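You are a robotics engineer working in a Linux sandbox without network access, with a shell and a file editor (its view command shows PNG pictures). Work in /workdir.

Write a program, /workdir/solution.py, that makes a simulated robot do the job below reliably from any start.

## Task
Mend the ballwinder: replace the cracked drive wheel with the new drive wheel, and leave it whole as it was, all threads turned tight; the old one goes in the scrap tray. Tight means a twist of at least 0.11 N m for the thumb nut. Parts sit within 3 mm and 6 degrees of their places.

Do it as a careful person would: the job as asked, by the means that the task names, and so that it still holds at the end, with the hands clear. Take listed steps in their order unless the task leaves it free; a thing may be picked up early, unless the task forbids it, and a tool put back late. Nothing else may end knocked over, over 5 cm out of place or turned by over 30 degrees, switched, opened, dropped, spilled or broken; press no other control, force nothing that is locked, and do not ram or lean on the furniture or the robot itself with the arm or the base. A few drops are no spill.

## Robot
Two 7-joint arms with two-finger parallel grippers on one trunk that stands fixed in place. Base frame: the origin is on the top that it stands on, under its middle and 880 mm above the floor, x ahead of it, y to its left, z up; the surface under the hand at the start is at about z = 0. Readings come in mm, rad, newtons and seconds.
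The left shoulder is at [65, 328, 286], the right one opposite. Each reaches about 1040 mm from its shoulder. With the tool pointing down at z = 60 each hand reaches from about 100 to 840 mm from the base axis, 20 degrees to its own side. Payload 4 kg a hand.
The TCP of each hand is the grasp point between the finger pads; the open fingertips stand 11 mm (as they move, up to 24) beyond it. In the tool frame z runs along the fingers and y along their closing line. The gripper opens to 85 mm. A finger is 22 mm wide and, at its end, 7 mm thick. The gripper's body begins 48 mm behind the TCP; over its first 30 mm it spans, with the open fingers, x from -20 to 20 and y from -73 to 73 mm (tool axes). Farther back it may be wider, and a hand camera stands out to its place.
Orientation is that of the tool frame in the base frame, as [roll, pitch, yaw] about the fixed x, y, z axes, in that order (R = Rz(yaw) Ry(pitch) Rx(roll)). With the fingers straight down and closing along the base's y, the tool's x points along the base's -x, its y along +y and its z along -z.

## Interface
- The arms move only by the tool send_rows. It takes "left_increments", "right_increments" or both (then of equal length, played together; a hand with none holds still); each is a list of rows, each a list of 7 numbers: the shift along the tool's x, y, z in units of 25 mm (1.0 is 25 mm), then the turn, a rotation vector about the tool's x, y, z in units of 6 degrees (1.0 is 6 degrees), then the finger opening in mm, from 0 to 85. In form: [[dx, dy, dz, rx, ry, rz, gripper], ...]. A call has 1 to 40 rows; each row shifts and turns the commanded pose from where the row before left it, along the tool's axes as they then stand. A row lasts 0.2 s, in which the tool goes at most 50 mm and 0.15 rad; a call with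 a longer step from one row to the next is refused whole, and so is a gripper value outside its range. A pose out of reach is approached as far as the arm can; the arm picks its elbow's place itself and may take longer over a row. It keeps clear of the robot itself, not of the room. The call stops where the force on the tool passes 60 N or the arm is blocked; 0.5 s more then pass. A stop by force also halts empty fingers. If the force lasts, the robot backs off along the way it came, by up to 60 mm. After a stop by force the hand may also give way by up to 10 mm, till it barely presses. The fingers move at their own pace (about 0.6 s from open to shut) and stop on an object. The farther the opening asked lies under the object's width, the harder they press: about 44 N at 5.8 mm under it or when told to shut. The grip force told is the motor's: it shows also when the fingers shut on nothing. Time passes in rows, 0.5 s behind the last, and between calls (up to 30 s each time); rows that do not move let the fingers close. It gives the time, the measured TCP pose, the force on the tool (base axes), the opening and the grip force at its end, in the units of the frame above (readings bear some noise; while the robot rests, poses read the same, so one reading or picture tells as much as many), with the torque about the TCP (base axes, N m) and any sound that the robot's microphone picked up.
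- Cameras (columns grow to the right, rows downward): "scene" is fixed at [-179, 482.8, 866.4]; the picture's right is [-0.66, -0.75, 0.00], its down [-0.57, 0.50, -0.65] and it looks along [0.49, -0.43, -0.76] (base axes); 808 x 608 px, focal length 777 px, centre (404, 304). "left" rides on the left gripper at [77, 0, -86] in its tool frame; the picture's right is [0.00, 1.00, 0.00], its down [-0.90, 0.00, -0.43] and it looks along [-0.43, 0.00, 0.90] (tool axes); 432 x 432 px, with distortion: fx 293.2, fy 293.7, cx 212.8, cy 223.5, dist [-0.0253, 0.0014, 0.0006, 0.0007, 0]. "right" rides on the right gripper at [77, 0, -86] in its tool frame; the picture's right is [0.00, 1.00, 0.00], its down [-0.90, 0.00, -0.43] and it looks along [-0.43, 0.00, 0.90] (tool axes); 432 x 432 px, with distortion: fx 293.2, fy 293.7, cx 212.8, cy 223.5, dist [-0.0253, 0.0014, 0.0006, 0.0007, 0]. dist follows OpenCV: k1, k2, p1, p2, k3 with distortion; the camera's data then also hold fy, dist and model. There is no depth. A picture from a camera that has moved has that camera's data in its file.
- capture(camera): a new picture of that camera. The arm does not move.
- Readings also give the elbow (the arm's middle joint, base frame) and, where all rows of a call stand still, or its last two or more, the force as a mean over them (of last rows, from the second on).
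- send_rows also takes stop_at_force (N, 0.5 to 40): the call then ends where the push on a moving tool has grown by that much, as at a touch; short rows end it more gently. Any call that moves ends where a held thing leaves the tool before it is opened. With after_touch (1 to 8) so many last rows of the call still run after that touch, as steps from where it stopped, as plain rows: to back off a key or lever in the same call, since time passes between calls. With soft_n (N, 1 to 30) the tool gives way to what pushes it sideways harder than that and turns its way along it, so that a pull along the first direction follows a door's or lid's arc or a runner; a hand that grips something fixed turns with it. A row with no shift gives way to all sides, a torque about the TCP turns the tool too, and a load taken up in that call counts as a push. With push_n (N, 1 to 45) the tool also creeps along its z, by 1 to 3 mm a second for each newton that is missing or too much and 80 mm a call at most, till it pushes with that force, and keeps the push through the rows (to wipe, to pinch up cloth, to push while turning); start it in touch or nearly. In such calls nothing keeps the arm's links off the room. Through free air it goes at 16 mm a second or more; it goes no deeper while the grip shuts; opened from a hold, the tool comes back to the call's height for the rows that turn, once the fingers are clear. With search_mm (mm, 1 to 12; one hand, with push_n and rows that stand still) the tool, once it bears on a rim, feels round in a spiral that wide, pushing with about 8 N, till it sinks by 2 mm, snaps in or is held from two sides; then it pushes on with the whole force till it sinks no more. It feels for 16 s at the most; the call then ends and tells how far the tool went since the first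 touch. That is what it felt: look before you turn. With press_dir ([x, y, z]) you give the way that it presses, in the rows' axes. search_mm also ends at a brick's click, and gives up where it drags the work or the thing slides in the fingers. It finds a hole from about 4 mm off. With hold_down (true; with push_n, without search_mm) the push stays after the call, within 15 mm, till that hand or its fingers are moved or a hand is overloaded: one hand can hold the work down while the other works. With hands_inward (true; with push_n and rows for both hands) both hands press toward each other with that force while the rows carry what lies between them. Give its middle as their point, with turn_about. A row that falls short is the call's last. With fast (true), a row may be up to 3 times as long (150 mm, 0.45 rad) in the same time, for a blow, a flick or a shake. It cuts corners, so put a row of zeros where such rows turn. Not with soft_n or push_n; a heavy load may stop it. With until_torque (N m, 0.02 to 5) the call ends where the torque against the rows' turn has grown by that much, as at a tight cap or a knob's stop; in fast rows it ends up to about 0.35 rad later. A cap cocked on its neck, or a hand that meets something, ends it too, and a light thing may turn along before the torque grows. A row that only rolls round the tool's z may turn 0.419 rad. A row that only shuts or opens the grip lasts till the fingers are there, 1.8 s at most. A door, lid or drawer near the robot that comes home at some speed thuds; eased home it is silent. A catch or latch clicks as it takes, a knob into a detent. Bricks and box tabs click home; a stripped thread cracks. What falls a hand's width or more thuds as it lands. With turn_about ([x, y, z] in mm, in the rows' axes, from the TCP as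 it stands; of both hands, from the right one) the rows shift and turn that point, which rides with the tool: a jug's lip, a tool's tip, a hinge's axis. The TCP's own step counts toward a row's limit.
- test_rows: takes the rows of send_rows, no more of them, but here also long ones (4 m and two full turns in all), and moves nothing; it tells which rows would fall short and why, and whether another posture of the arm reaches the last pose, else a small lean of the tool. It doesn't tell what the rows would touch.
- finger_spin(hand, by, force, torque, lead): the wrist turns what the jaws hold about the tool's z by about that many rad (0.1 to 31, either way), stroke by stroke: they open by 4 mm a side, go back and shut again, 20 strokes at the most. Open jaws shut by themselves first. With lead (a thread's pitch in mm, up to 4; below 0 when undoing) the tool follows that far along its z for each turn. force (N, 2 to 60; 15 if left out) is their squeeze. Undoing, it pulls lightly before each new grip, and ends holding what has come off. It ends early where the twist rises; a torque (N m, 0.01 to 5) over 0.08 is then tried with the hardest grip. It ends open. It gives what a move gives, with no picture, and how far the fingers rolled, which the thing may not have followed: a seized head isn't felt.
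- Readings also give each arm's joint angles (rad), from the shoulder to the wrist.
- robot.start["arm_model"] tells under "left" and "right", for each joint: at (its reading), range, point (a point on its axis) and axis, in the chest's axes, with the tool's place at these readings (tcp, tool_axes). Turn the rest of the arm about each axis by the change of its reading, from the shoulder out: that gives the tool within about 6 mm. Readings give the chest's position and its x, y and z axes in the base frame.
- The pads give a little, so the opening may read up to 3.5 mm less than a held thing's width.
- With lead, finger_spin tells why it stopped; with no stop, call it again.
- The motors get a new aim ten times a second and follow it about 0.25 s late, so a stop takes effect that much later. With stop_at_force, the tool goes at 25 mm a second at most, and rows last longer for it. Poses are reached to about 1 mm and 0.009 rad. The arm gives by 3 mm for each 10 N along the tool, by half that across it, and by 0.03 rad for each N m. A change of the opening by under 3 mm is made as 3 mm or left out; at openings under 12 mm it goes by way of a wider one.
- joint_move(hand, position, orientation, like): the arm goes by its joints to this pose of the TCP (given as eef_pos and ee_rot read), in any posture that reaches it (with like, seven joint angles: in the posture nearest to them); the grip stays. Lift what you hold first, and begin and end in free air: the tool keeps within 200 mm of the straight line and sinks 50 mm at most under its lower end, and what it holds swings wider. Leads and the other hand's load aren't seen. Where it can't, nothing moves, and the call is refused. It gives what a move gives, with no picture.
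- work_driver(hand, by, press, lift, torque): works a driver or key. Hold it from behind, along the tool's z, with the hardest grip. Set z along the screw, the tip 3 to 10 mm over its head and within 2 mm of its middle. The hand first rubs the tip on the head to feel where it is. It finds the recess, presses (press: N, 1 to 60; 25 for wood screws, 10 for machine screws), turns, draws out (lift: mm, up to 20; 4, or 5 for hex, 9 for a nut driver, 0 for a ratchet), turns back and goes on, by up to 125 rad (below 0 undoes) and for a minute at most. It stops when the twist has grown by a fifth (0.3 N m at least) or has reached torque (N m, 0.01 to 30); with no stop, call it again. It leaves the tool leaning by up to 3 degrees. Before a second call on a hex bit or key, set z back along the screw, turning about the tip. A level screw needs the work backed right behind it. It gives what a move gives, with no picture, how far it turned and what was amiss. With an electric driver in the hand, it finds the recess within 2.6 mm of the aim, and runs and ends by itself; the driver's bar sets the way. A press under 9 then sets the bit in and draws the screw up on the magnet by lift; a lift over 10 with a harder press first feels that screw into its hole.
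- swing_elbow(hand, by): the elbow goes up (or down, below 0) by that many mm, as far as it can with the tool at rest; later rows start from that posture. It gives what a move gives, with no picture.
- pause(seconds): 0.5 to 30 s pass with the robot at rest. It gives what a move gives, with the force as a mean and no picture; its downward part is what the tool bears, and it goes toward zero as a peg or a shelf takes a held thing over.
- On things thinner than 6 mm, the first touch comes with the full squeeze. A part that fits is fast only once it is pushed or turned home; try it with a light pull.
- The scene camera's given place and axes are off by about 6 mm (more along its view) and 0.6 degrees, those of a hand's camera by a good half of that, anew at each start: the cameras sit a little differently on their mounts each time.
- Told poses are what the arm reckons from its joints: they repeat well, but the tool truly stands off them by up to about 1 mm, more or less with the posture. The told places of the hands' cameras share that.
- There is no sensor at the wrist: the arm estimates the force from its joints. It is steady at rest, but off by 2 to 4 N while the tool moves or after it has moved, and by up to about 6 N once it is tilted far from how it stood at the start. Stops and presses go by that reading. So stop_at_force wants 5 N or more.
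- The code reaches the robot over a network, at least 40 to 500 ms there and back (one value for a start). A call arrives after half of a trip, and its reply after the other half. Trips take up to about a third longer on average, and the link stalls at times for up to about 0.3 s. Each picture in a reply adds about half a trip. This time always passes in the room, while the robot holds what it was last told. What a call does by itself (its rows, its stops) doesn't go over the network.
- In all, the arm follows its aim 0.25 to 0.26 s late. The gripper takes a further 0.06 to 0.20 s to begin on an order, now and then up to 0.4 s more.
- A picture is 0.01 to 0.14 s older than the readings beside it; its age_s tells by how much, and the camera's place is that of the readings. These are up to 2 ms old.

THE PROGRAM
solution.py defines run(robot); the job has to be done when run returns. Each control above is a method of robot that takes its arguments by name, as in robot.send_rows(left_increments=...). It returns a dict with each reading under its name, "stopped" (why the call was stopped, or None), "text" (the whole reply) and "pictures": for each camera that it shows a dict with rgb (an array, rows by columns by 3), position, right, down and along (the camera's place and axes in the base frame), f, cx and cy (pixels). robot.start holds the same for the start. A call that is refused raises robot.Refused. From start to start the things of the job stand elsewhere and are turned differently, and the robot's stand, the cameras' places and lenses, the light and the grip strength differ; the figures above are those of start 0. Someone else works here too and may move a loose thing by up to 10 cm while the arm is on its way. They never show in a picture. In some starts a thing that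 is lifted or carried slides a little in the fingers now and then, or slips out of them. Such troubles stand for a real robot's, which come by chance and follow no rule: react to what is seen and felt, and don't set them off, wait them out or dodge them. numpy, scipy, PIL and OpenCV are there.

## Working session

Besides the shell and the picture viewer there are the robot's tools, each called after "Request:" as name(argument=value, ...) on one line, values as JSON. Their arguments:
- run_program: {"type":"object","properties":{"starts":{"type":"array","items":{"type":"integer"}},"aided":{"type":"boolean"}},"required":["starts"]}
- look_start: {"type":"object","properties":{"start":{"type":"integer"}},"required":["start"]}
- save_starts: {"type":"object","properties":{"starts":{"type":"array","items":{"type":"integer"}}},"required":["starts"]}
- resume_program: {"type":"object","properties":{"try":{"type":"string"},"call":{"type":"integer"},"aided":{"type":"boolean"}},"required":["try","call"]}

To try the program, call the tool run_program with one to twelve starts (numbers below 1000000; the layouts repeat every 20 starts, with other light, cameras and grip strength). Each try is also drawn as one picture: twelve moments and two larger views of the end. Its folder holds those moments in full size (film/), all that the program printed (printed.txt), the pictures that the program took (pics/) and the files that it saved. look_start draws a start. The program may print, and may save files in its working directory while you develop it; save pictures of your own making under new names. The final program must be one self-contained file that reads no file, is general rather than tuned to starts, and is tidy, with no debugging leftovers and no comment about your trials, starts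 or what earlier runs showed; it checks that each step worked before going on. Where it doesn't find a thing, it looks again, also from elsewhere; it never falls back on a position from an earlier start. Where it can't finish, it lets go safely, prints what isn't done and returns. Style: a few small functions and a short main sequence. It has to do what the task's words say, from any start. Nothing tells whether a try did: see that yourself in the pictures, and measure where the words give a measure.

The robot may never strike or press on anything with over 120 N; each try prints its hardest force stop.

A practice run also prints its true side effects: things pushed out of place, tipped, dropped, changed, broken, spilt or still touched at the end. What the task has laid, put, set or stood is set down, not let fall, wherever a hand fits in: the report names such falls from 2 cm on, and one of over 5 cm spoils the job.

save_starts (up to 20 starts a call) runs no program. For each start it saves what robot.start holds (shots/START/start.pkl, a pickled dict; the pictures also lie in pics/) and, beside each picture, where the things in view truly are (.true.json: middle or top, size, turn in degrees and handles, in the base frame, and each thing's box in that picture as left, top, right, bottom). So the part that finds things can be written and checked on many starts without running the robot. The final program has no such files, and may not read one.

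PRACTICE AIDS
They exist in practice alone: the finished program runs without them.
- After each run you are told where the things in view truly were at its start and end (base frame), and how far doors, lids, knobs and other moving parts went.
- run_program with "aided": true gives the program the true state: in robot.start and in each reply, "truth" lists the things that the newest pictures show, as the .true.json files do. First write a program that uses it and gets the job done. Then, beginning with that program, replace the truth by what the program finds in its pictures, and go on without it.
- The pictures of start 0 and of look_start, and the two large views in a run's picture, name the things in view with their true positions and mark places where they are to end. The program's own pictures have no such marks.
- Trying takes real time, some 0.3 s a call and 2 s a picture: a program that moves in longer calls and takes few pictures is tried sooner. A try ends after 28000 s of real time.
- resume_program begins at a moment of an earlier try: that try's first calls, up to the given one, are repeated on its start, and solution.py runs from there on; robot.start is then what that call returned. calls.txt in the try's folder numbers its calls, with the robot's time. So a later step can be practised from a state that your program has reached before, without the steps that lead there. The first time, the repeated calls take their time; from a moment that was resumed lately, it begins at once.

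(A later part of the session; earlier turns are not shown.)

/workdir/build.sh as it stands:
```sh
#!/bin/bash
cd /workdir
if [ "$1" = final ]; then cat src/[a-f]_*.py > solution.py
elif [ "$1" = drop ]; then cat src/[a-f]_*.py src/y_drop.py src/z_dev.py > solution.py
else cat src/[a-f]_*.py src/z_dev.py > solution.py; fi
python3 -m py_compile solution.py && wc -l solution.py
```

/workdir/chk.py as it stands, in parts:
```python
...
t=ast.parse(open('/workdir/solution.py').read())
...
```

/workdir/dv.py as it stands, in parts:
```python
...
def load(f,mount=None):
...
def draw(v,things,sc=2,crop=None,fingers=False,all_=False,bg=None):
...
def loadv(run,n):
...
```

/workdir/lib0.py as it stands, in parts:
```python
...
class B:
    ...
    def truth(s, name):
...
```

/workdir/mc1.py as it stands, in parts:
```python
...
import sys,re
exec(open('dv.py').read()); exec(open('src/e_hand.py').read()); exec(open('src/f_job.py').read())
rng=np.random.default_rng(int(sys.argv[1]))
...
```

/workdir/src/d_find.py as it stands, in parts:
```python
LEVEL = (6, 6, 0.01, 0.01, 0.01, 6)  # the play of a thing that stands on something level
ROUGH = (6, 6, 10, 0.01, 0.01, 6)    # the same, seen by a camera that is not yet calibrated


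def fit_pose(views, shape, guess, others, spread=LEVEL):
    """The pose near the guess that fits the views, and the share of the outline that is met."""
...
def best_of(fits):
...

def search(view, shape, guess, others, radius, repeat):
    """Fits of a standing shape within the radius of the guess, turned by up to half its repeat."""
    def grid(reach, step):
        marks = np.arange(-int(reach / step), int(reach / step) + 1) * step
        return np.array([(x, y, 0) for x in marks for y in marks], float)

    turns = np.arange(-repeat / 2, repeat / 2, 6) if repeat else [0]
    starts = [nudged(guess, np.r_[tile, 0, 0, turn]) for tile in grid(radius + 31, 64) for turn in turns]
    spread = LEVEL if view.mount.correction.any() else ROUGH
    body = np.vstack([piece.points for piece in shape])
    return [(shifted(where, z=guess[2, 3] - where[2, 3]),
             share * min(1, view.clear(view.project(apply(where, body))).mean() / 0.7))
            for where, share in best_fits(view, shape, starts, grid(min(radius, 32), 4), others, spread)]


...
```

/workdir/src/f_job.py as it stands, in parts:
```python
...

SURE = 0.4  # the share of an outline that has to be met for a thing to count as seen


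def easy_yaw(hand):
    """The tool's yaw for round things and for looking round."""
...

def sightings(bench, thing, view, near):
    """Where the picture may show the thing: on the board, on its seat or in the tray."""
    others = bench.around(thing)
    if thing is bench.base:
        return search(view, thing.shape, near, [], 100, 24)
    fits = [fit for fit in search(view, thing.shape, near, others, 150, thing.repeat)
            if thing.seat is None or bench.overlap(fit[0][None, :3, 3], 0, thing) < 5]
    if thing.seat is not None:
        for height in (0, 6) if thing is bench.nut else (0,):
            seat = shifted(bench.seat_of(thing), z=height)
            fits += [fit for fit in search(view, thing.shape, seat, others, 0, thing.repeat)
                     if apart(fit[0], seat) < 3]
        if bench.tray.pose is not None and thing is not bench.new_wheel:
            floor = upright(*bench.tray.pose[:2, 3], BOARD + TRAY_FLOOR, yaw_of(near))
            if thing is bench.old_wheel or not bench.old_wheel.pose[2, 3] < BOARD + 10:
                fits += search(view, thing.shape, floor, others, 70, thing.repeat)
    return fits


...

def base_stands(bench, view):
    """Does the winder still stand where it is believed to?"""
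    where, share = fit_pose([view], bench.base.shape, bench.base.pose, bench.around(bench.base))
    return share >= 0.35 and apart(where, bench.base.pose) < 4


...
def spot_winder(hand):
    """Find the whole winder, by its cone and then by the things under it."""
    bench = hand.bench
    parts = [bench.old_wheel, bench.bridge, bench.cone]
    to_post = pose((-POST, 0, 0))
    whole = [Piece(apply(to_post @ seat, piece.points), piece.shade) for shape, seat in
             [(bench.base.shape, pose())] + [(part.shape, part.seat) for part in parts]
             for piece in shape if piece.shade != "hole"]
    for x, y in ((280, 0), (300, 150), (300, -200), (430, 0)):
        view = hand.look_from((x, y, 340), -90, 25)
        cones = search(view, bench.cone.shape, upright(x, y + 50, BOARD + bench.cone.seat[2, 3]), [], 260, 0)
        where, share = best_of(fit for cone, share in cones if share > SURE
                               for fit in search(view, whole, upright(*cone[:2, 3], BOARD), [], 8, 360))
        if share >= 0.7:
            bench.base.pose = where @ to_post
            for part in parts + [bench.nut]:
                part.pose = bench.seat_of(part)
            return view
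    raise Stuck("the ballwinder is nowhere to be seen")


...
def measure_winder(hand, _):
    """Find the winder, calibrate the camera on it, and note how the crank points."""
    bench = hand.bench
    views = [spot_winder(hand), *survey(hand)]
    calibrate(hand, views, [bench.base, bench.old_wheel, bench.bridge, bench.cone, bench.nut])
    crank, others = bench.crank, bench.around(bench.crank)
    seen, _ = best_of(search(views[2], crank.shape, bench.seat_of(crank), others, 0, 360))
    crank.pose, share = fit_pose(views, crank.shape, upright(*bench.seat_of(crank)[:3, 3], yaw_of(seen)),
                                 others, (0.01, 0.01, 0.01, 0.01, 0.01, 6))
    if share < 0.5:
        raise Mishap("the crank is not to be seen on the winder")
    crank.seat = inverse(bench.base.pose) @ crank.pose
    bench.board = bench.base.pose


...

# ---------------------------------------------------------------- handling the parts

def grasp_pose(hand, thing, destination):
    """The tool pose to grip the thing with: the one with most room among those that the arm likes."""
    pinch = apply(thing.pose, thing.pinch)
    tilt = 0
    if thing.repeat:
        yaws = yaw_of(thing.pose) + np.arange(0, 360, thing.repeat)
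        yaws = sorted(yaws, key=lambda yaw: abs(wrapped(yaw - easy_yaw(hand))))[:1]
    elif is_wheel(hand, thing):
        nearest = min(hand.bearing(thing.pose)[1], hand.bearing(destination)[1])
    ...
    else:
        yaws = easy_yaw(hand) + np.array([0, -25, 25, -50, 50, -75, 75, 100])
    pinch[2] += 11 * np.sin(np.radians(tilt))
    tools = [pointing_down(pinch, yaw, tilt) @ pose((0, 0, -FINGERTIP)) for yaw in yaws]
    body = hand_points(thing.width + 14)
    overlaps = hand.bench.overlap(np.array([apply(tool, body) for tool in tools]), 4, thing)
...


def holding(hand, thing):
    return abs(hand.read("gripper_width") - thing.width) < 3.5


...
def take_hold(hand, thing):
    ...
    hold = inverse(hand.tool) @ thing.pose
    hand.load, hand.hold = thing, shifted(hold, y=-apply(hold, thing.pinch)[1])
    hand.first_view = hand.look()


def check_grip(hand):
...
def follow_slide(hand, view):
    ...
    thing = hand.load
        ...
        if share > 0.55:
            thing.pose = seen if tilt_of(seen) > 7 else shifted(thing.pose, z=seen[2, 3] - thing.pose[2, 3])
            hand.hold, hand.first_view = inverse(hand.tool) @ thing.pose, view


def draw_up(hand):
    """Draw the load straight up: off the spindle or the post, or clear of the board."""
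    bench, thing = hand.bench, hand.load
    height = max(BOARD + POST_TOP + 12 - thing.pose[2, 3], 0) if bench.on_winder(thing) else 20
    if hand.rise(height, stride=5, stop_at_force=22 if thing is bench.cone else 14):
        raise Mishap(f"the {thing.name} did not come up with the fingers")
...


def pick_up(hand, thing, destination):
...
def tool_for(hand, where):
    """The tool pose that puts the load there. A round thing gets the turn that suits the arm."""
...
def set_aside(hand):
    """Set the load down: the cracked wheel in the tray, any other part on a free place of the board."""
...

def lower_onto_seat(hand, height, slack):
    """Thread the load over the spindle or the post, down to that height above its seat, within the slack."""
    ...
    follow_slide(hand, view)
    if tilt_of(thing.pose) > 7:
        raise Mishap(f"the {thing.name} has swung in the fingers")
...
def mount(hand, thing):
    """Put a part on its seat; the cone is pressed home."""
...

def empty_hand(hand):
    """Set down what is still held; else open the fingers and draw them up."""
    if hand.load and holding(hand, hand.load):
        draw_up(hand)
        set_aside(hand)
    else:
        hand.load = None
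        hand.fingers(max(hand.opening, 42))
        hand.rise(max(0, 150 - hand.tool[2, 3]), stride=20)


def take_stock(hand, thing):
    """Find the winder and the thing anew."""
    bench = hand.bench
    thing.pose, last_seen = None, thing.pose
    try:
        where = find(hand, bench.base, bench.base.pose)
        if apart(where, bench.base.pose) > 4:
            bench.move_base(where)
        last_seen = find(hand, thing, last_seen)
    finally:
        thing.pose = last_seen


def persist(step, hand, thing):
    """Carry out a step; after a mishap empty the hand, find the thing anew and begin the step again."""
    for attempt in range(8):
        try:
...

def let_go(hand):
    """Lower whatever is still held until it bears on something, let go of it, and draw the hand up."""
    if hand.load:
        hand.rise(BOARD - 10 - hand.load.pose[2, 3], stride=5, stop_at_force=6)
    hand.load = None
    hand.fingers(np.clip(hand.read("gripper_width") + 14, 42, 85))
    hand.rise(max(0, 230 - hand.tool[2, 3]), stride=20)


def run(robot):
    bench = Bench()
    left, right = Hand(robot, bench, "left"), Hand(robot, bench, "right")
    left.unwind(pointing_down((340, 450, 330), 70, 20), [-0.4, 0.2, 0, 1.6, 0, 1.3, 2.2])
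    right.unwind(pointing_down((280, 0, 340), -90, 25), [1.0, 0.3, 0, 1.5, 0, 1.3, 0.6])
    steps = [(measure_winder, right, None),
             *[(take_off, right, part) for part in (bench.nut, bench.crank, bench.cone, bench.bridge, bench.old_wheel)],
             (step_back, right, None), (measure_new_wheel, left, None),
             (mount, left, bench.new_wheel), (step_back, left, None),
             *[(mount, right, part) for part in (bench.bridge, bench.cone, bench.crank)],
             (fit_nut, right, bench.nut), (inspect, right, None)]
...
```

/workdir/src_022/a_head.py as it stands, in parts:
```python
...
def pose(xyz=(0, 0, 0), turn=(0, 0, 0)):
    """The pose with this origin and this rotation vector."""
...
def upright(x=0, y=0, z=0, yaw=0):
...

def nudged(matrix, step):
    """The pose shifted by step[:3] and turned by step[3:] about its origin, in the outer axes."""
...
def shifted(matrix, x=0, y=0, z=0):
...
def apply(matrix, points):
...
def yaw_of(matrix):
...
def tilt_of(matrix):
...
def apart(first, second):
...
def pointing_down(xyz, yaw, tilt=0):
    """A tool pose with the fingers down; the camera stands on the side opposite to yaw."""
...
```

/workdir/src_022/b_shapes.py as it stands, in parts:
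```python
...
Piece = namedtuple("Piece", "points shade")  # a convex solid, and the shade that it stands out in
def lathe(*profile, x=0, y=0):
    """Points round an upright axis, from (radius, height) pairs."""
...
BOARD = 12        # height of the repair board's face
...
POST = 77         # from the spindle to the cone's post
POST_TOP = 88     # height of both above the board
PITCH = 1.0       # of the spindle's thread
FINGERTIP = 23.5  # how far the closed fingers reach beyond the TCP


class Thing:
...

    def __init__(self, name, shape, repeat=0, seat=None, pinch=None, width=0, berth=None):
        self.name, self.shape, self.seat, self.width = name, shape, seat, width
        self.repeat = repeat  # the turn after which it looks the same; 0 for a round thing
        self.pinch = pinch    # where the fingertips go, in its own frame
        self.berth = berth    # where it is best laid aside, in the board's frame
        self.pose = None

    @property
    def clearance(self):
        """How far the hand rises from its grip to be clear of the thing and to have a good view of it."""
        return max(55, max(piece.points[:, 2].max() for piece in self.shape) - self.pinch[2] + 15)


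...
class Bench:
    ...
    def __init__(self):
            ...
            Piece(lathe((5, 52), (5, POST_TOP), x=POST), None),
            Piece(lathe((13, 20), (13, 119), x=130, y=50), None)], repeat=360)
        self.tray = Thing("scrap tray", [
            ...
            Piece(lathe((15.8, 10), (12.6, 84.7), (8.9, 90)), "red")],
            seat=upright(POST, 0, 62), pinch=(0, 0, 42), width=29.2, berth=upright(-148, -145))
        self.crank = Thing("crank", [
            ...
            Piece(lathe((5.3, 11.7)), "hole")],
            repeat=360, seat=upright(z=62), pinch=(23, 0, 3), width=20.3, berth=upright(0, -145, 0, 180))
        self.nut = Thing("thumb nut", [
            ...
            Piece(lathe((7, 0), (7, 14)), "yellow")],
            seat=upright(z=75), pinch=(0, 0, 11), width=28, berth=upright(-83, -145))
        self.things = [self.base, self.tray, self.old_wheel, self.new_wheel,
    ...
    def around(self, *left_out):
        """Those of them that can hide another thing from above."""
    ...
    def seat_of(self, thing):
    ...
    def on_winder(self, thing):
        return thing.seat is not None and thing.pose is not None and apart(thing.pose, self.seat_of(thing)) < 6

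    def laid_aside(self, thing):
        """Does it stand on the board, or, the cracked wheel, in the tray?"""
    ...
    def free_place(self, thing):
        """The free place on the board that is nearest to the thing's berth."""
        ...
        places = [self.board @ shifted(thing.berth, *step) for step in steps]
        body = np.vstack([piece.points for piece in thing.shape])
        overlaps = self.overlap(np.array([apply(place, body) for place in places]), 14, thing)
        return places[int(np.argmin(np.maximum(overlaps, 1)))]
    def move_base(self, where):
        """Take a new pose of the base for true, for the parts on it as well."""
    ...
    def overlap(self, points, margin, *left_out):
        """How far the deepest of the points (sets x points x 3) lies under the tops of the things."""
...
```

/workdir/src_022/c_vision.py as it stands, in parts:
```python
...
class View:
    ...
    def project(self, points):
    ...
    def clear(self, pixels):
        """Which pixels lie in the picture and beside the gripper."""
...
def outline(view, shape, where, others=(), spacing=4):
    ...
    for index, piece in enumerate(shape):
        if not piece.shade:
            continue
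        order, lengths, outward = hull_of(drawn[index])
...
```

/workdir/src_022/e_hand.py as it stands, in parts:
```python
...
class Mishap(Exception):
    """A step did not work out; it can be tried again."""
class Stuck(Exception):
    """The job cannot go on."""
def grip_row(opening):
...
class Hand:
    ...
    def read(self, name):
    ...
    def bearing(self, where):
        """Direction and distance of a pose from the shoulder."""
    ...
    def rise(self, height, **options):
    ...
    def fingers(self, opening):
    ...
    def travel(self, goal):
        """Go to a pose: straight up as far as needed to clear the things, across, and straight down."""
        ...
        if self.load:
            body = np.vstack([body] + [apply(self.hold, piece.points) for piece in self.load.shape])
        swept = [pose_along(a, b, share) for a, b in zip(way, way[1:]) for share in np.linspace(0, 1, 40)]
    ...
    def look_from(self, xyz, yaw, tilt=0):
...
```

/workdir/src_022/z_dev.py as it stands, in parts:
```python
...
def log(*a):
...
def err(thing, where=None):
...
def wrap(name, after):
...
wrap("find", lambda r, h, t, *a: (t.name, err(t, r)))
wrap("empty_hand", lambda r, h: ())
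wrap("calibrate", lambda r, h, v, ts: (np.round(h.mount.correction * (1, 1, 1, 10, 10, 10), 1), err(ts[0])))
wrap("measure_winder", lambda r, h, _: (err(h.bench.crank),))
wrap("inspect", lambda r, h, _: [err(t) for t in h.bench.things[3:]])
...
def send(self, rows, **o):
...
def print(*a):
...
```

View /workdir/my/m1.png

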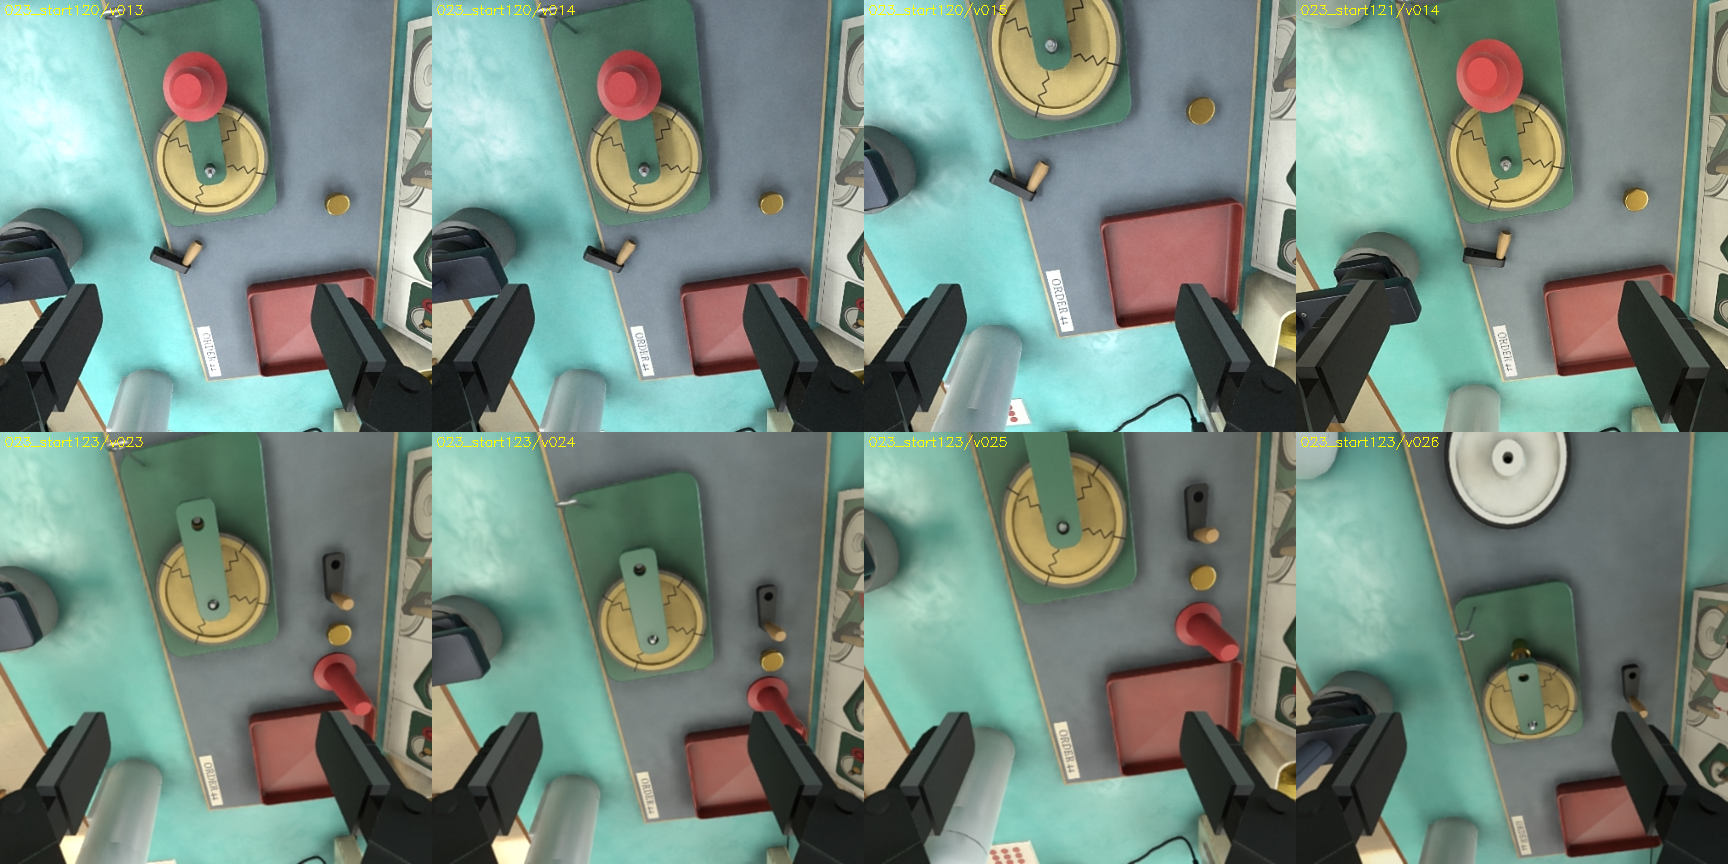

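```bash
cd /workdir && python3 - <<'E'
import pickle,glob
d=pickle.load(open(sorted(glob.glob('shots/*/start.pkl'))[0],'rb'))
am=d['arm_model']['right']
for j in am if isinstance(am,list) else am.items(): print(j)
E
grep -h screw_down runs/022_*/log.txt | head -5
```

```text
('at', [0.80826, 0.36006, -0.00419, 1.3261, 0.00052, 1.45526, 2.33071])
('range', [[-3.05433, 3.05433], [-2.19911, 2.19911], [-3.05433, 3.05433], [0.03491, 2.53073], [-3.05433, 3.05433], [-2.04204, 2.04204], [-3.05433, 3.05433]])
('point', [[60.0, -330.0, -128.3], [63.9, -333.7, 0.0], [119.7, -284.5, 196.9], [166.3, -226.5, 393.8], [304.0, -71.9, 369.9], [376.3, 4.7, 357.7], [376.0, 4.9, 190.2]])
('axis', [[0.0, 0.0, 1.0], [-0.7231, 0.6907, 0.0], [-0.2433, -0.2547, -0.9359], [-0.7258, 0.6879, 0.0015], [-0.6832, -0.7211, 0.1151], [-0.7259, 0.6878, 0.001], [0.0006, -0.0009, 1.0]])
('slides', [False, False, False, False, False, False, False])
('tcp', [376.0, 5.0, 48.2])
('tool_axes', [[-1.0, -0.0014, 0.0006], [-0.0014, 1.0, 0.0009], [-0.0006, 0.0009, -1.0]])
  586 v057 screw_down 6.36 [ 0.9  0.6 -0.4  1.7  0.3  0.9  0.8]
  571 v062 screw_down 6.10 [ 0.5  0.4 -0.5  2.2  0.3  0.7  0.9]
  600 v057 screw_down 6.20 [ 0.7  0.4 -0.4  2.   0.2  0.7  0.9]
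  617 v063 screw_down 6.20 [ 0.7  0.5 -0.5  1.9  0.3  0.8  0.8]
  598 v057 screw_down 6.36 [ 0.7  0.5 -0.7  2.   0.5  0.8  0.5]
```

```bash
cd /workdir && python3 - <<'E'
def sub(p, pairs):
    s=open(p).read()
    for a,b in pairs:
        assert s.count(a)==1, (p,a,s.count(a))
        s=s.replace(a,b)
    open(p,'w').write(s)

sub('src/a_head.py',[('''def nudged(matrix, step):''','''def levelled(matrix, z):
    return upright(*matrix[:2, 3], z, yaw_of(matrix))


def nudged(matrix, step):''')])

sub('src/b_shapes.py',[
('''    def __init__(self, name, shape, repeat=0, seat=None, pinch=None, width=0, berth=None):
        self.name, self.shape, self.seat, self.width = name, shape, seat, width
        self.repeat = repeat  # the turn after which it looks the same; 0 for a round thing
        self.pinch = pinch    # where the fingertips go, in its own frame
        self.berth = berth    # where it is best laid aside, in the board's frame
        self.pose = None

    @property
    def clearance(self):
        """How far the hand rises from its grip to be clear of the thing and to have a good view of it."""
        return max(55, max(piece.points[:, 2].max() for piece in self.shape) - self.pinch[2] + 15)
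''','''    def __init__(self, name, shape, repeat=0, seat=None, berth=None, width=0, pinch=None, falls=(), neck=None):
        self.name, self.shape, self.seat, self.width = name, shape, seat, width
        self.body = np.vstack([piece.points for piece in shape])
        self.repeat = repeat  # the turn after which it looks the same; 0 for a round thing
        self.berth = berth    # where it is best laid aside, in the board's frame
        self.pinch = pinch    # where the fingertips go, in its own frame
        self.falls = falls    # the turns by which it can topple
        self.neck = neck      # where it is gripped when it has toppled
        self.pose = None

    @property
    def toppled(self):
        return tilt_of(self.pose) > 45

    @property
    def clearance(self):
        """How far the hand rises from its grip to be clear of the thing and to have a good view of it."""
        return max(55, self.body[:, 2].max() - self.pinch[2] + 15)

    def bottom(self, where):
        return apply(where, self.body)[:, 2].min()
'''),
('''            Piece(lathe((13, 20), (13, 119), x=130, y=50), None)], repeat=360)''','''            Piece(lathe((13, 20), (13, 119), x=130, y=50), None)], repeat=180)'''),
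('''            seat=upright(POST, 0, 62), pinch=(0, 0, 42), width=29.2, berth=upright(-148, -145))''',
 '''            seat=upright(POST, 0, 62), pinch=(0, 0, 42), width=29.2, berth=upright(-148, -145),
            falls=[(0, 101, 0)], neck=(0, 0, 42))'''),
('''pinch=(23, 0, 3), width=20.3, berth=upright(0, -145, 0, 180))''','''pinch=(23, 0, 3), width=20.3, berth=upright(0, -145, 0, 180),
            falls=[(90, 0, 0), (-90, 0, 0)], neck=(37.2, 0, 37))'''),
('''pinch=(0, 0, 11), width=28, berth=upright(-83, -145))''','''pinch=(0, 0, 11), width=28, berth=upright(-83, -145),
            falls=[(0, 63, 0), (0, 90, 0), (0, 180, 0)], neck=(0, 0, 18.5))'''),
('''        return thing.seat is not None and thing.pose is not None and apart(thing.pose, self.seat_of(thing)) < 6
''','''        if thing.seat is None or thing.pose is None:
            return False
        return apart(thing.pose, self.seat_of(thing)) < 6 and tilt_of(thing.pose) < ASKEW
'''),
('''        body = np.vstack([piece.points for piece in thing.shape])
        overlaps = self.overlap(np.array([apply(place, body) for place in places]), 14, thing)''',
'''        overlaps = self.overlap(np.array([apply(place, thing.body) for place in places]), 14, thing)'''),
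('''FINGERTIP = 23.5  # how far the closed fingers reach beyond the TCP
''','''FINGERTIP = 23.5  # how far the closed fingers reach beyond the TCP
ASKEW = 7         # a part that leans by less than this counts as level
'''),
])

sub('src/c_vision.py',[('''        if not piece.shade:
            continue''','''        if not piece.shade or (piece.shade == "hole" and tilt_of(where) > 45):
            continue''')])

sub('src/d_find.py',[
('''LEVEL = (6, 6, 0.01, 0.01, 0.01, 6)  # the play of a thing that stands on something level
ROUGH = (6, 6, 10, 0.01, 0.01, 6)    # the same, seen by a camera that is not yet calibrated
''','''# How far a fit may shift along x, y, z and turn about them
LEVEL = (6, 6, 0.01, 0.01, 0.01, 6)  # a thing that stands level at a known height
ROUGH = (6, 6, 10, 0.01, 0.01, 6)    # the same, where the height or the camera's place is in doubt
FREE = (6, 6, 10, 6, 6, 6)           # a thing that lies as it fell
'''),
('''def search(view, shape, guess, others, radius, repeat):
    """Fits of a standing shape within the radius of the guess, turned by up to half its repeat."""''',
'''def search(view, shape, guess, others, radius, repeat, spread):
    """Fits of a shape within the radius of the guess, turned about the vertical by up to half its repeat."""'''),
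('''    spread = LEVEL if view.mount.correction.any() else ROUGH
''',''),
('''    return [(shifted(where, z=guess[2, 3] - where[2, 3]),
             share * min(1, view.clear(view.project(apply(where, body))).mean() / 0.7))''',
'''    return [(where, share * min(1, view.clear(view.project(apply(where, body))).mean() / 0.7))'''),
])

sub('src/e_hand.py',[('''            body = np.vstack([body] + [apply(self.hold, piece.points) for piece in self.load.shape])''',
'''            body = np.vstack([body, apply(self.hold, self.load.body)])''')])

s=open('src/f_job.py').read()
a=s.index('def sightings('); b=s.index('def base_stands(')
s=s[:a]+'''def lookouts(hand, near):
    """Pictures from above, first of the given place and then of those round it, each with its place."""
    for x, y in ((0, 0), (0, -110), (0, 110), (-90, 0), (90, 0)):
        place = levelled(shifted(near, x, y), BOARD)
        distance = hand.bearing(place)[1]
        stand = hand.shoulder + (place[:2, 3] - hand.shoulder) * np.clip(distance, 240, 630) / distance
        hand.opening = 0 if hand.load else 85
        yield hand.look_from((*stand, 290), easy_yaw(hand)), place


def find(hand, thing, near):
    """Look for a thing that stands on the board."""
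    others = hand.bench.around(thing)
    for view, place in lookouts(hand, near):
        where, share = best_of(search(view, thing.shape, place, others, 150, thing.repeat, ROUGH))
        if share >= FOUND:
            return levelled(where, BOARD)
    raise Stuck(f"the {thing.name} is nowhere to be seen")


def sightings(bench, thing, view, place):
    """Where the picture may show a part: standing or toppled, on the board or up on the winder."""
    winder = bench.base.pose @ pose((POST / 2, 0, 0))
    for fall in ((0, 0, 0), *thing.falls):
        lie, repeat = pose(turn=fall), 360 if any(fall) else thing.repeat
        for spot, height, radius in ((place, 0, 150), (winder, 30, 90), (winder, 65, 90)):
            guess = upright(*spot[:2, 3], BOARD + height - thing.bottom(lie), yaw_of(place)) @ lie
            for where, share in search(view, thing.shape, guess, bench.around(thing), radius, repeat, FREE):
                middle = apply(where, [thing.body.mean(axis=0)])
                if share > SURE and bench.overlap(middle, 0, thing, bench.base, bench.tray) < 8:
                    yield where, share


def find_part(hand, thing):
    """Look for a part however it may lie: the likeliest sighting is checked from two more sides."""
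    others = hand.bench.around(thing)
    for view, place in lookouts(hand, thing.pose):
        views, fits = [view], list(sightings(hand.bench, thing, view, place))
        for turn in (-60, 60) if fits else ():
            x, y = best_of(fits)[0][:2, 3]
            views.append(hand.look_from((x, y, 220), easy_yaw(hand) + turn))
            fits = [fit_pose(views, thing.shape, where, others, FREE) for where, _ in fits]
        where, share = best_of(fits)
        if share >= FOUND and tilt_of(where) >= ASKEW:
            return where
        if share >= FOUND:
            where, _ = fit_pose(views, thing.shape, levelled(where, where[2, 3]), others, ROUGH)
            return levelled(where, BOARD if abs(where[2, 3] - BOARD) < 2.5 else where[2, 3])
    raise Stuck(f"the {thing.name} is nowhere to be seen")


'''+s[b:]
open('src/f_job.py','w').write(s)

sub('src/f_job.py',[
('''SURE = 0.4  # the share of an outline that has to be met for a thing to count as seen
''','''SURE = 0.4   # the share of its outline that has to be met for a thing to be seen where it is expected
FOUND = 0.7  # the same for a thing that is searched for
'''),
('''        cones = search(view, bench.cone.shape, upright(x, y + 50, BOARD + bench.cone.seat[2, 3]), [], 260, 0)
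        where, share = best_of(fit for cone, share in cones if share > SURE
                               for fit in search(view, whole, upright(*cone[:2, 3], BOARD), [], 8, 360))
        if share >= 0.7:
            bench.base.pose = where @ to_post''','''        guess = upright(x, y + 50, BOARD + bench.cone.seat[2, 3])
        cones = [cone for cone, share in search(view, bench.cone.shape, guess, [], 260, 0, ROUGH) if share > SURE]
        where, share = best_of(fit for cone in cones
                               for fit in search(view, whole, levelled(cone, BOARD), [], 8, 360, ROUGH))
        if share >= FOUND:
            bench.base.pose = levelled(where, BOARD) @ to_post'''),
('''others, 0, 360))''','''others, 0, 360, LEVEL))'''),
('''    pinch = apply(thing.pose, thing.pinch)
    tilt = 0
    if thing.repeat:''','''    if thing.toppled:
        x, y, z = apply(thing.pose, thing.neck)
        foot = np.degrees(np.arctan2(-thing.pose[1, 2], -thing.pose[0, 2]))
        pinch = x, y, max(z - 8, thing.bottom(thing.pose) + 4.5)
        return pointing_down(pinch, foot, -TIP_BACK) @ pose((0, 0, -FINGERTIP))
    tilt = 0
    if thing.repeat:'''),
('''    pinch[2] += 11 * np.sin(np.radians(tilt))
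    tools = [pointing_down(pinch, yaw, tilt) @ pose((0, 0, -FINGERTIP)) for yaw in yaws]
''','''    pinch = np.add(thing.pinch, (0, 0, 11 * np.sin(np.radians(tilt))))
    tools = [thing.pose @ pointing_down(pinch, yaw - yaw_of(thing.pose), tilt) @ pose((0, 0, -FINGERTIP))
             for yaw in yaws]
'''),
('''# ---------------------------------------------------------------- handling the parts
''','''# ---------------------------------------------------------------- handling the parts

TIP_BACK = 15  # the tool leans this far one way to take a toppled part,
TIP_OVER = 65  # and this far the other way, at the most, to stand it up

'''),
('''- thing.width) < 3.5''','''- thing.width) < 6'''),
('''    hand.load, hand.hold = thing, shifted(hold, y=-apply(hold, thing.pinch)[1])''','''    off_middle = apply(hold, thing.neck if thing.toppled else thing.pinch)[1]
    hand.load, hand.hold = thing, shifted(hold, y=-off_middle)'''),
('''tilt_of(seen) > 7 else''','''tilt_of(seen) > ASKEW else'''),
('''    if tilt_of(thing.pose) > 7:''','''    if tilt_of(thing.pose) > ASKEW:'''),
('''    height = max(BOARD + POST_TOP + 12 - thing.pose[2, 3], 0) if bench.on_winder(thing) else 20
''','''    height = 20 if bench.laid_aside(thing) else max(BOARD + POST_TOP + 12 - thing.bottom(thing.pose), 5)
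'''),
('''def lower_onto_seat(''','''def let_go(hand):
    """Lower whatever is still held until it bears on something, open the fingers and draw them up."""
    if hand.load and holding(hand, hand.load):
        hand.rise(BOARD - 15 - hand.load.bottom(hand.load.pose), stride=5, stop_at_force=6)
    hand.load = None
    hand.fingers(max(hand.opening, 43))
    hand.rise(max(0, 200 - hand.tool[2, 3]), stride=20)


def tip_up(hand, thing):
    """Take a toppled part and set it on a free place, as near to upright as the hand can turn it."""
    place = hand.bench.free_place(thing)
    tool = pointing_down(place[:3, 3], easy_yaw(hand), min(tilt_of(thing.pose) - TIP_BACK, TIP_OVER))
    pick_up(hand, thing, place)
    hand.travel(shifted(tool, z=BOARD + 30 - thing.bottom(tool @ hand.hold)))
    let_go(hand)


def lower_onto_seat('''),
])
s=open('src/f_job.py').read()
a=s.index('def empty_hand('); b=s.index('def persist(')
s=s[:a]+'''def empty_hand(hand):
    """Lay aside a part that is still held from above; else just let go."""
    if hand.load and holding(hand, hand.load) and tilt_of(hand.hold) > 120:
        draw_up(hand)
        set_aside(hand)
    else:
        let_go(hand)


def take_stock(hand, thing):
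    """Find the winder and a part anew, and set the part straight if it has fallen."""
    bench = hand.bench
    where = find(hand, bench.base, bench.base.pose)
    if apart(where, bench.base.pose) > 4:
        bench.move_base(where)
    thing.pose = find_part(hand, thing)
    if thing.toppled:
        tip_up(hand, thing)
        raise Mishap(f"the {thing.name} had toppled")
    if tilt_of(thing.pose) >= ASKEW:
        pick_up(hand, thing, thing.pose)
        set_aside(hand)


'''+s[b:]
a=s.index('def let_go(hand):\n    """Lower whatever is still held until it bears on something, let go of it'); b=s.index('def run(')
s=s[:a]+s[b:]
s=s.replace('for attempt in range(8):','for attempt in range(10):')
open('src/f_job.py','w').write(s)
E
./build.sh && python3 chk.py
cat > fp.py <<'E'
# offline: sightings on recorded lookout views, then a free fit over several views
import sys
exec(open('dv.py').read()); exec(open('src/e_hand.py').read()); exec(open('src/f_job.py').read())
TN = {"base": "ballwinder base", "scrap tray": "scrap tray", "cracked wheel": "cracked drive wheel", "new wheel": "drive wheel",
      "bridge": "winder bridge", "cone": "winder cone", "crank": "winder crank", "thumb nut": "thumb nut"}
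CEN = {"base": (35, 0, 59.5), "scrap tray": (0, 0, 13), "cracked wheel": (0, 0, 13), "new wheel": (0, 0, 13), "bridge": (0, 0, 5),
       "cone": (0, 0, 45), "crank": (16.8, 0, 25), "thumb nut": (0, 0, 11.5)}
def test(run,ns,name,near=None):
    vs=[loadv(run,n) for n in ns]; b=vs[0].bench; t=[t for t in b.things if t.name==name][0]
    tr=vs[0].truth[TN[name]]; t0=time.time()
    place=upright(*(near if near is not None else vs[0].tool[:2,3]),BOARD,90)
    fits=list(sightings(b,t,vs[0],place)); t1=time.time()
    f1=sorted(fits,key=lambda f:-f[1])
    for k in range(2,len(vs)+1): fits=[fit_pose(vs[:k],t.shape,w,b.around(t),FREE) for w,_ in fits]
    fits.sort(key=lambda f:-f[1])
    d=lambda f:'%.2f %s t%.0f'%(f[1],np.round(apply(f[0],CEN[name])-tr['centre']).astype(int),tilt_of(f[0]))
    good=lambda f: np.linalg.norm(apply(f[0],CEN[name])-tr['centre'])<4 and abs(tilt_of(f[0])-tr['tilt'])<15
    print(run,name,'true tilt',tr['tilt'],'n',len(fits),'%.0f+%.0fs'%(t1-t0,time.time()-t1),'| first',d(f1[0]) if f1 else None,'| best',d(fits[0]) if fits else None,'| rival',next((d(f) for f in fits if not good(f)),None),flush=True)
    return [draw(v,[(t.shape,fits[0][0],b.around(t))],1) for v in vs] if fits else []
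if __name__=='__main__':
    ims=test('023_start120',(14,15,17),'crank')+test('023_start121',(14,15,17),'crank')+test('023_start123',(24,25,27),'bridge')
    for n in ('thumb nut','crank','cone','cracked wheel'): test('023_start123',(24,25,28),n)
    for n in ('thumb nut','cone','bridge','cracked wheel'): test('023_start120',(14,17,18),n)
    for n in ('thumb nut','crank','cone','bridge','cracked wheel'): test('022_start125',(3,2,4),n) if 0 else None
E
python3 fp.py
```

```text
1212 solution.py
undefined set()
unused []
023_start120 crank true tilt 91 n 23 46+3s | first 0.97 [ 1 -2 -3] t91 | best 0.97 [ 1  0 -1] t92 | rival 0.67 [-23 -29   1] t87
023_start121 crank true tilt 91 n 25 45+3s | first 0.87 [ 0 -2 -2] t90 | best 0.94 [0 0 0] t91 | rival 0.45 [ 2  9 -1] t84
023_start123 bridge true tilt 13 n 10 10+1s | first 0.81 [0 0 1] t14 | best 0.83 [ 0 -1  0] t14 | rival 0.79 [  13 -101  -67] t7
023_start123 thumb nut true tilt 0 n 44 40+5s | first 1.00 [ 6 -3  3] t62 | best 1.00 [ 3 -4  5] t57 | rival 1.00 [ 3 -4  5] t57
023_start123 crank true tilt 0 n 11 46+1s | first 1.00 [0 1 2] t1 | best 0.99 [-1  1  2] t1 | rival 0.51 [-100   58  -14] t91
023_start123 cone true tilt 0 n 9 14+1s | first 0.66 [  9 -15 -20] t98 | best 0.52 [ 14 -18 -28] t103 | rival 0.52 [ 14 -18 -28] t103
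023_start123 cracked wheel true tilt 0 n 4 1+0s | first 0.92 [0 0 1] t0 | best 0.90 [0 0 1] t0 | rival None
023_start120 thumb nut true tilt 0 n 43 34+4s | first 1.00 [1 0 1] t0 | best 1.00 [0 1 3] t2 | rival 1.00 [ 4 -4  5] t56
023_start120 cone true tilt 0 n 11 14+1s | first 1.00 [ 3 -1  1] t4 | best 1.00 [0 0 0] t0 | rival 0.32 [ -55 -174  -68] t9
023_start120 bridge true tilt 0 n 11 9+2s | first 1.00 [1 0 0] t5 | best 0.96 [1 0 3] t6 | rival 0.55 [  1 -22   2] t3
023_start120 cracked wheel true tilt 0 n 0 1+0s | first None | best None | rival None
```

```bash
cd /workdir && cat > sub.py <<'E'
def sub(p, pairs):
    s=open(p).read()
    for a,b in pairs:
        assert s.count(a)==1, (p,a,s.count(a))
        s=s.replace(a,b)
    open(p,'w').write(s)
E
python3 - <<'E'
from sub import sub
sub('src/f_job.py',[
('''            for where, share in search(view, thing.shape, guess, bench.around(thing), radius, repeat, FREE):
                middle = apply(where, [thing.body.mean(axis=0)])
                if share > SURE and bench.overlap(middle, 0, thing, bench.base, bench.tray) < 8:
                    yield where, share
''','''            yield from search(view, thing.shape, guess, bench.around(thing), radius, repeat, FREE)


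def plausible(bench, thing, fits):
    """The fits that are fair and do not lie inside another thing."""
    def buried(where):
        points = np.maximum(apply(where, thing.body), (-np.inf, -np.inf, BOARD))
        return np.median(bench.overlap(points[:, None], 0, thing, bench.tray)) > 3

    return [(where, share) for where, share in fits if share > SURE and not buried(where)]
'''),
('''    others = hand.bench.around(thing)
    for view, place in lookouts(hand, thing.pose):
        views, fits = [view], list(sightings(hand.bench, thing, view, place))
        for turn in (-60, 60) if fits else ():
            x, y = best_of(fits)[0][:2, 3]
            views.append(hand.look_from((x, y, 220), easy_yaw(hand) + turn))
            fits = [fit_pose(views, thing.shape, where, others, FREE) for where, _ in fits]
''','''    bench, others = hand.bench, hand.bench.around(thing)
    for view, place in lookouts(hand, thing.pose):
        views, fits = [view], plausible(bench, thing, sightings(bench, thing, view, place))
        for yaw in easy_yaw(hand) + hand.sign * np.array([50, -40]):
            if fits:
                views.append(hand.look_from(apply(upright(*best_of(fits)[0][:2, 3], 195, yaw), (-60, 0, 0)), yaw))
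                fits = plausible(bench, thing, [fit_pose(views, thing.shape, fit[0], others, FREE) for fit in fits])
'''),
])
sub('fp.py',[('fits=list(sightings(b,t,vs[0],place))','fits=plausible(b,t,sightings(b,t,vs[0],place))'),
('fits=[fit_pose(vs[:k],t.shape,w,b.around(t),FREE) for w,_ in fits]','fits=plausible(b,t,[fit_pose(vs[:k],t.shape,w,b.around(t),FREE) for w,_ in fits])')])
sub('src/z_dev.py',[('''wrap("empty_hand", lambda r, h: ())''','''wrap("empty_hand", lambda r, h: ())
wrap("find_part", lambda r, h, t: (">> found", t.name, r[:3, 3], "tilt %.0f" % tilt_of(r), err(t, r)))
wrap("tip_up", lambda r, h, t: (">> tipped", t.name, h.read("joint angles")))''')])
E
python3 -c "
exec(open('fp.py').read().split('if __name__')[0])
test('023_start123',(24,25,27),'bridge')
test('023_start120',(14,17,18),'bridge')
test('023_start123',(24,25,28),'cracked wheel')
"
cat > src/y_drop.py <<'E'


# ================= development only: drop things on purpose
import random
DROPS = {"todo": None}
PLANS = {(307, 340): [("crank", 0), ("thumb nut", 1, "far")],
         (266, 378): [("cone", 0, "far"), ("crank", 1, "far")],
         (348, 255): [("thumb nut", 0, "far"), ("cone", 1, "far")],
         (275, 257): [("bridge", 0), ("new wheel", 1, "far"), ("cracked wheel", 0, "far"), ("bridge", 1, "far")]}
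def drop(hand, key):
    log("   >> DROP", key, hand.load.pose[:3, 3])
    hand.send([grip_row(hand.load.width + 8), grip_row(hand.load.width + 8), grip_row(hand.load.width + 8), grip_row(0)])
_draw_up = draw_up
def draw_up(hand):
    if DROPS["todo"] is None:
        c = [t for t in hand.robot.start["truth"] if t["name"] == "drive wheel"][0]["centre"]
        DROPS["todo"] = list(min(PLANS.items(), key=lambda kv: np.hypot(kv[0][0] - c[0], kv[0][1] - c[1]))[1])
    key = (hand.load.name, int(not hand.bench.on_winder(hand.load)))
    straight = tilt_of(hand.load.pose) < 5
    _draw_up(hand)
    if key in DROPS["todo"] and straight:
        DROPS["todo"].remove(key)
        hand.rise(random.uniform(0, 15), stride=5)
        drop(hand, key)
        check_grip(hand)
    elif key + ("far",) in DROPS["todo"] and straight and (hand.bench.on_winder(hand.load) or hand.bench.new_wheel.pose is not None):
        DROPS["todo"].remove(key + ("far",))
        seat = hand.bench.seat_of(hand.load)
        a = random.uniform(-1.2, 0.3); r = random.uniform(15, 70)
        if hand.load is hand.bench.cone: a = random.uniform(-0.3, 0.3); r = random.uniform(55, 75)
        hand.travel(tool_for(hand, shifted(seat, r * np.cos(a), r * np.sin(a), 150 - seat[2, 3])))
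        drop(hand, key)
        check_grip(hand)
E
./build.sh drop; python3 chk.py
```

```text
023_start123 bridge true tilt 13 n 11 10+2s | first 0.81 [0 0 1] t14 | best 0.83 [ 0 -1  0] t14 | rival 0.79 [  13 -101  -67] t7
023_start120 bridge true tilt 0 n 1 9+0s | first 0.90 [ 0 -2  6] t12 | best 0.55 [  1 -22   2] t3 | rival 0.55 [  1 -22   2] t3
023_start123 cracked wheel true tilt 0 n 4 1+0s | first 0.92 [0 0 1] t0 | best 0.90 [0 0 1] t0 | rival None
1253 solution.py
undefined set()
unused []
```

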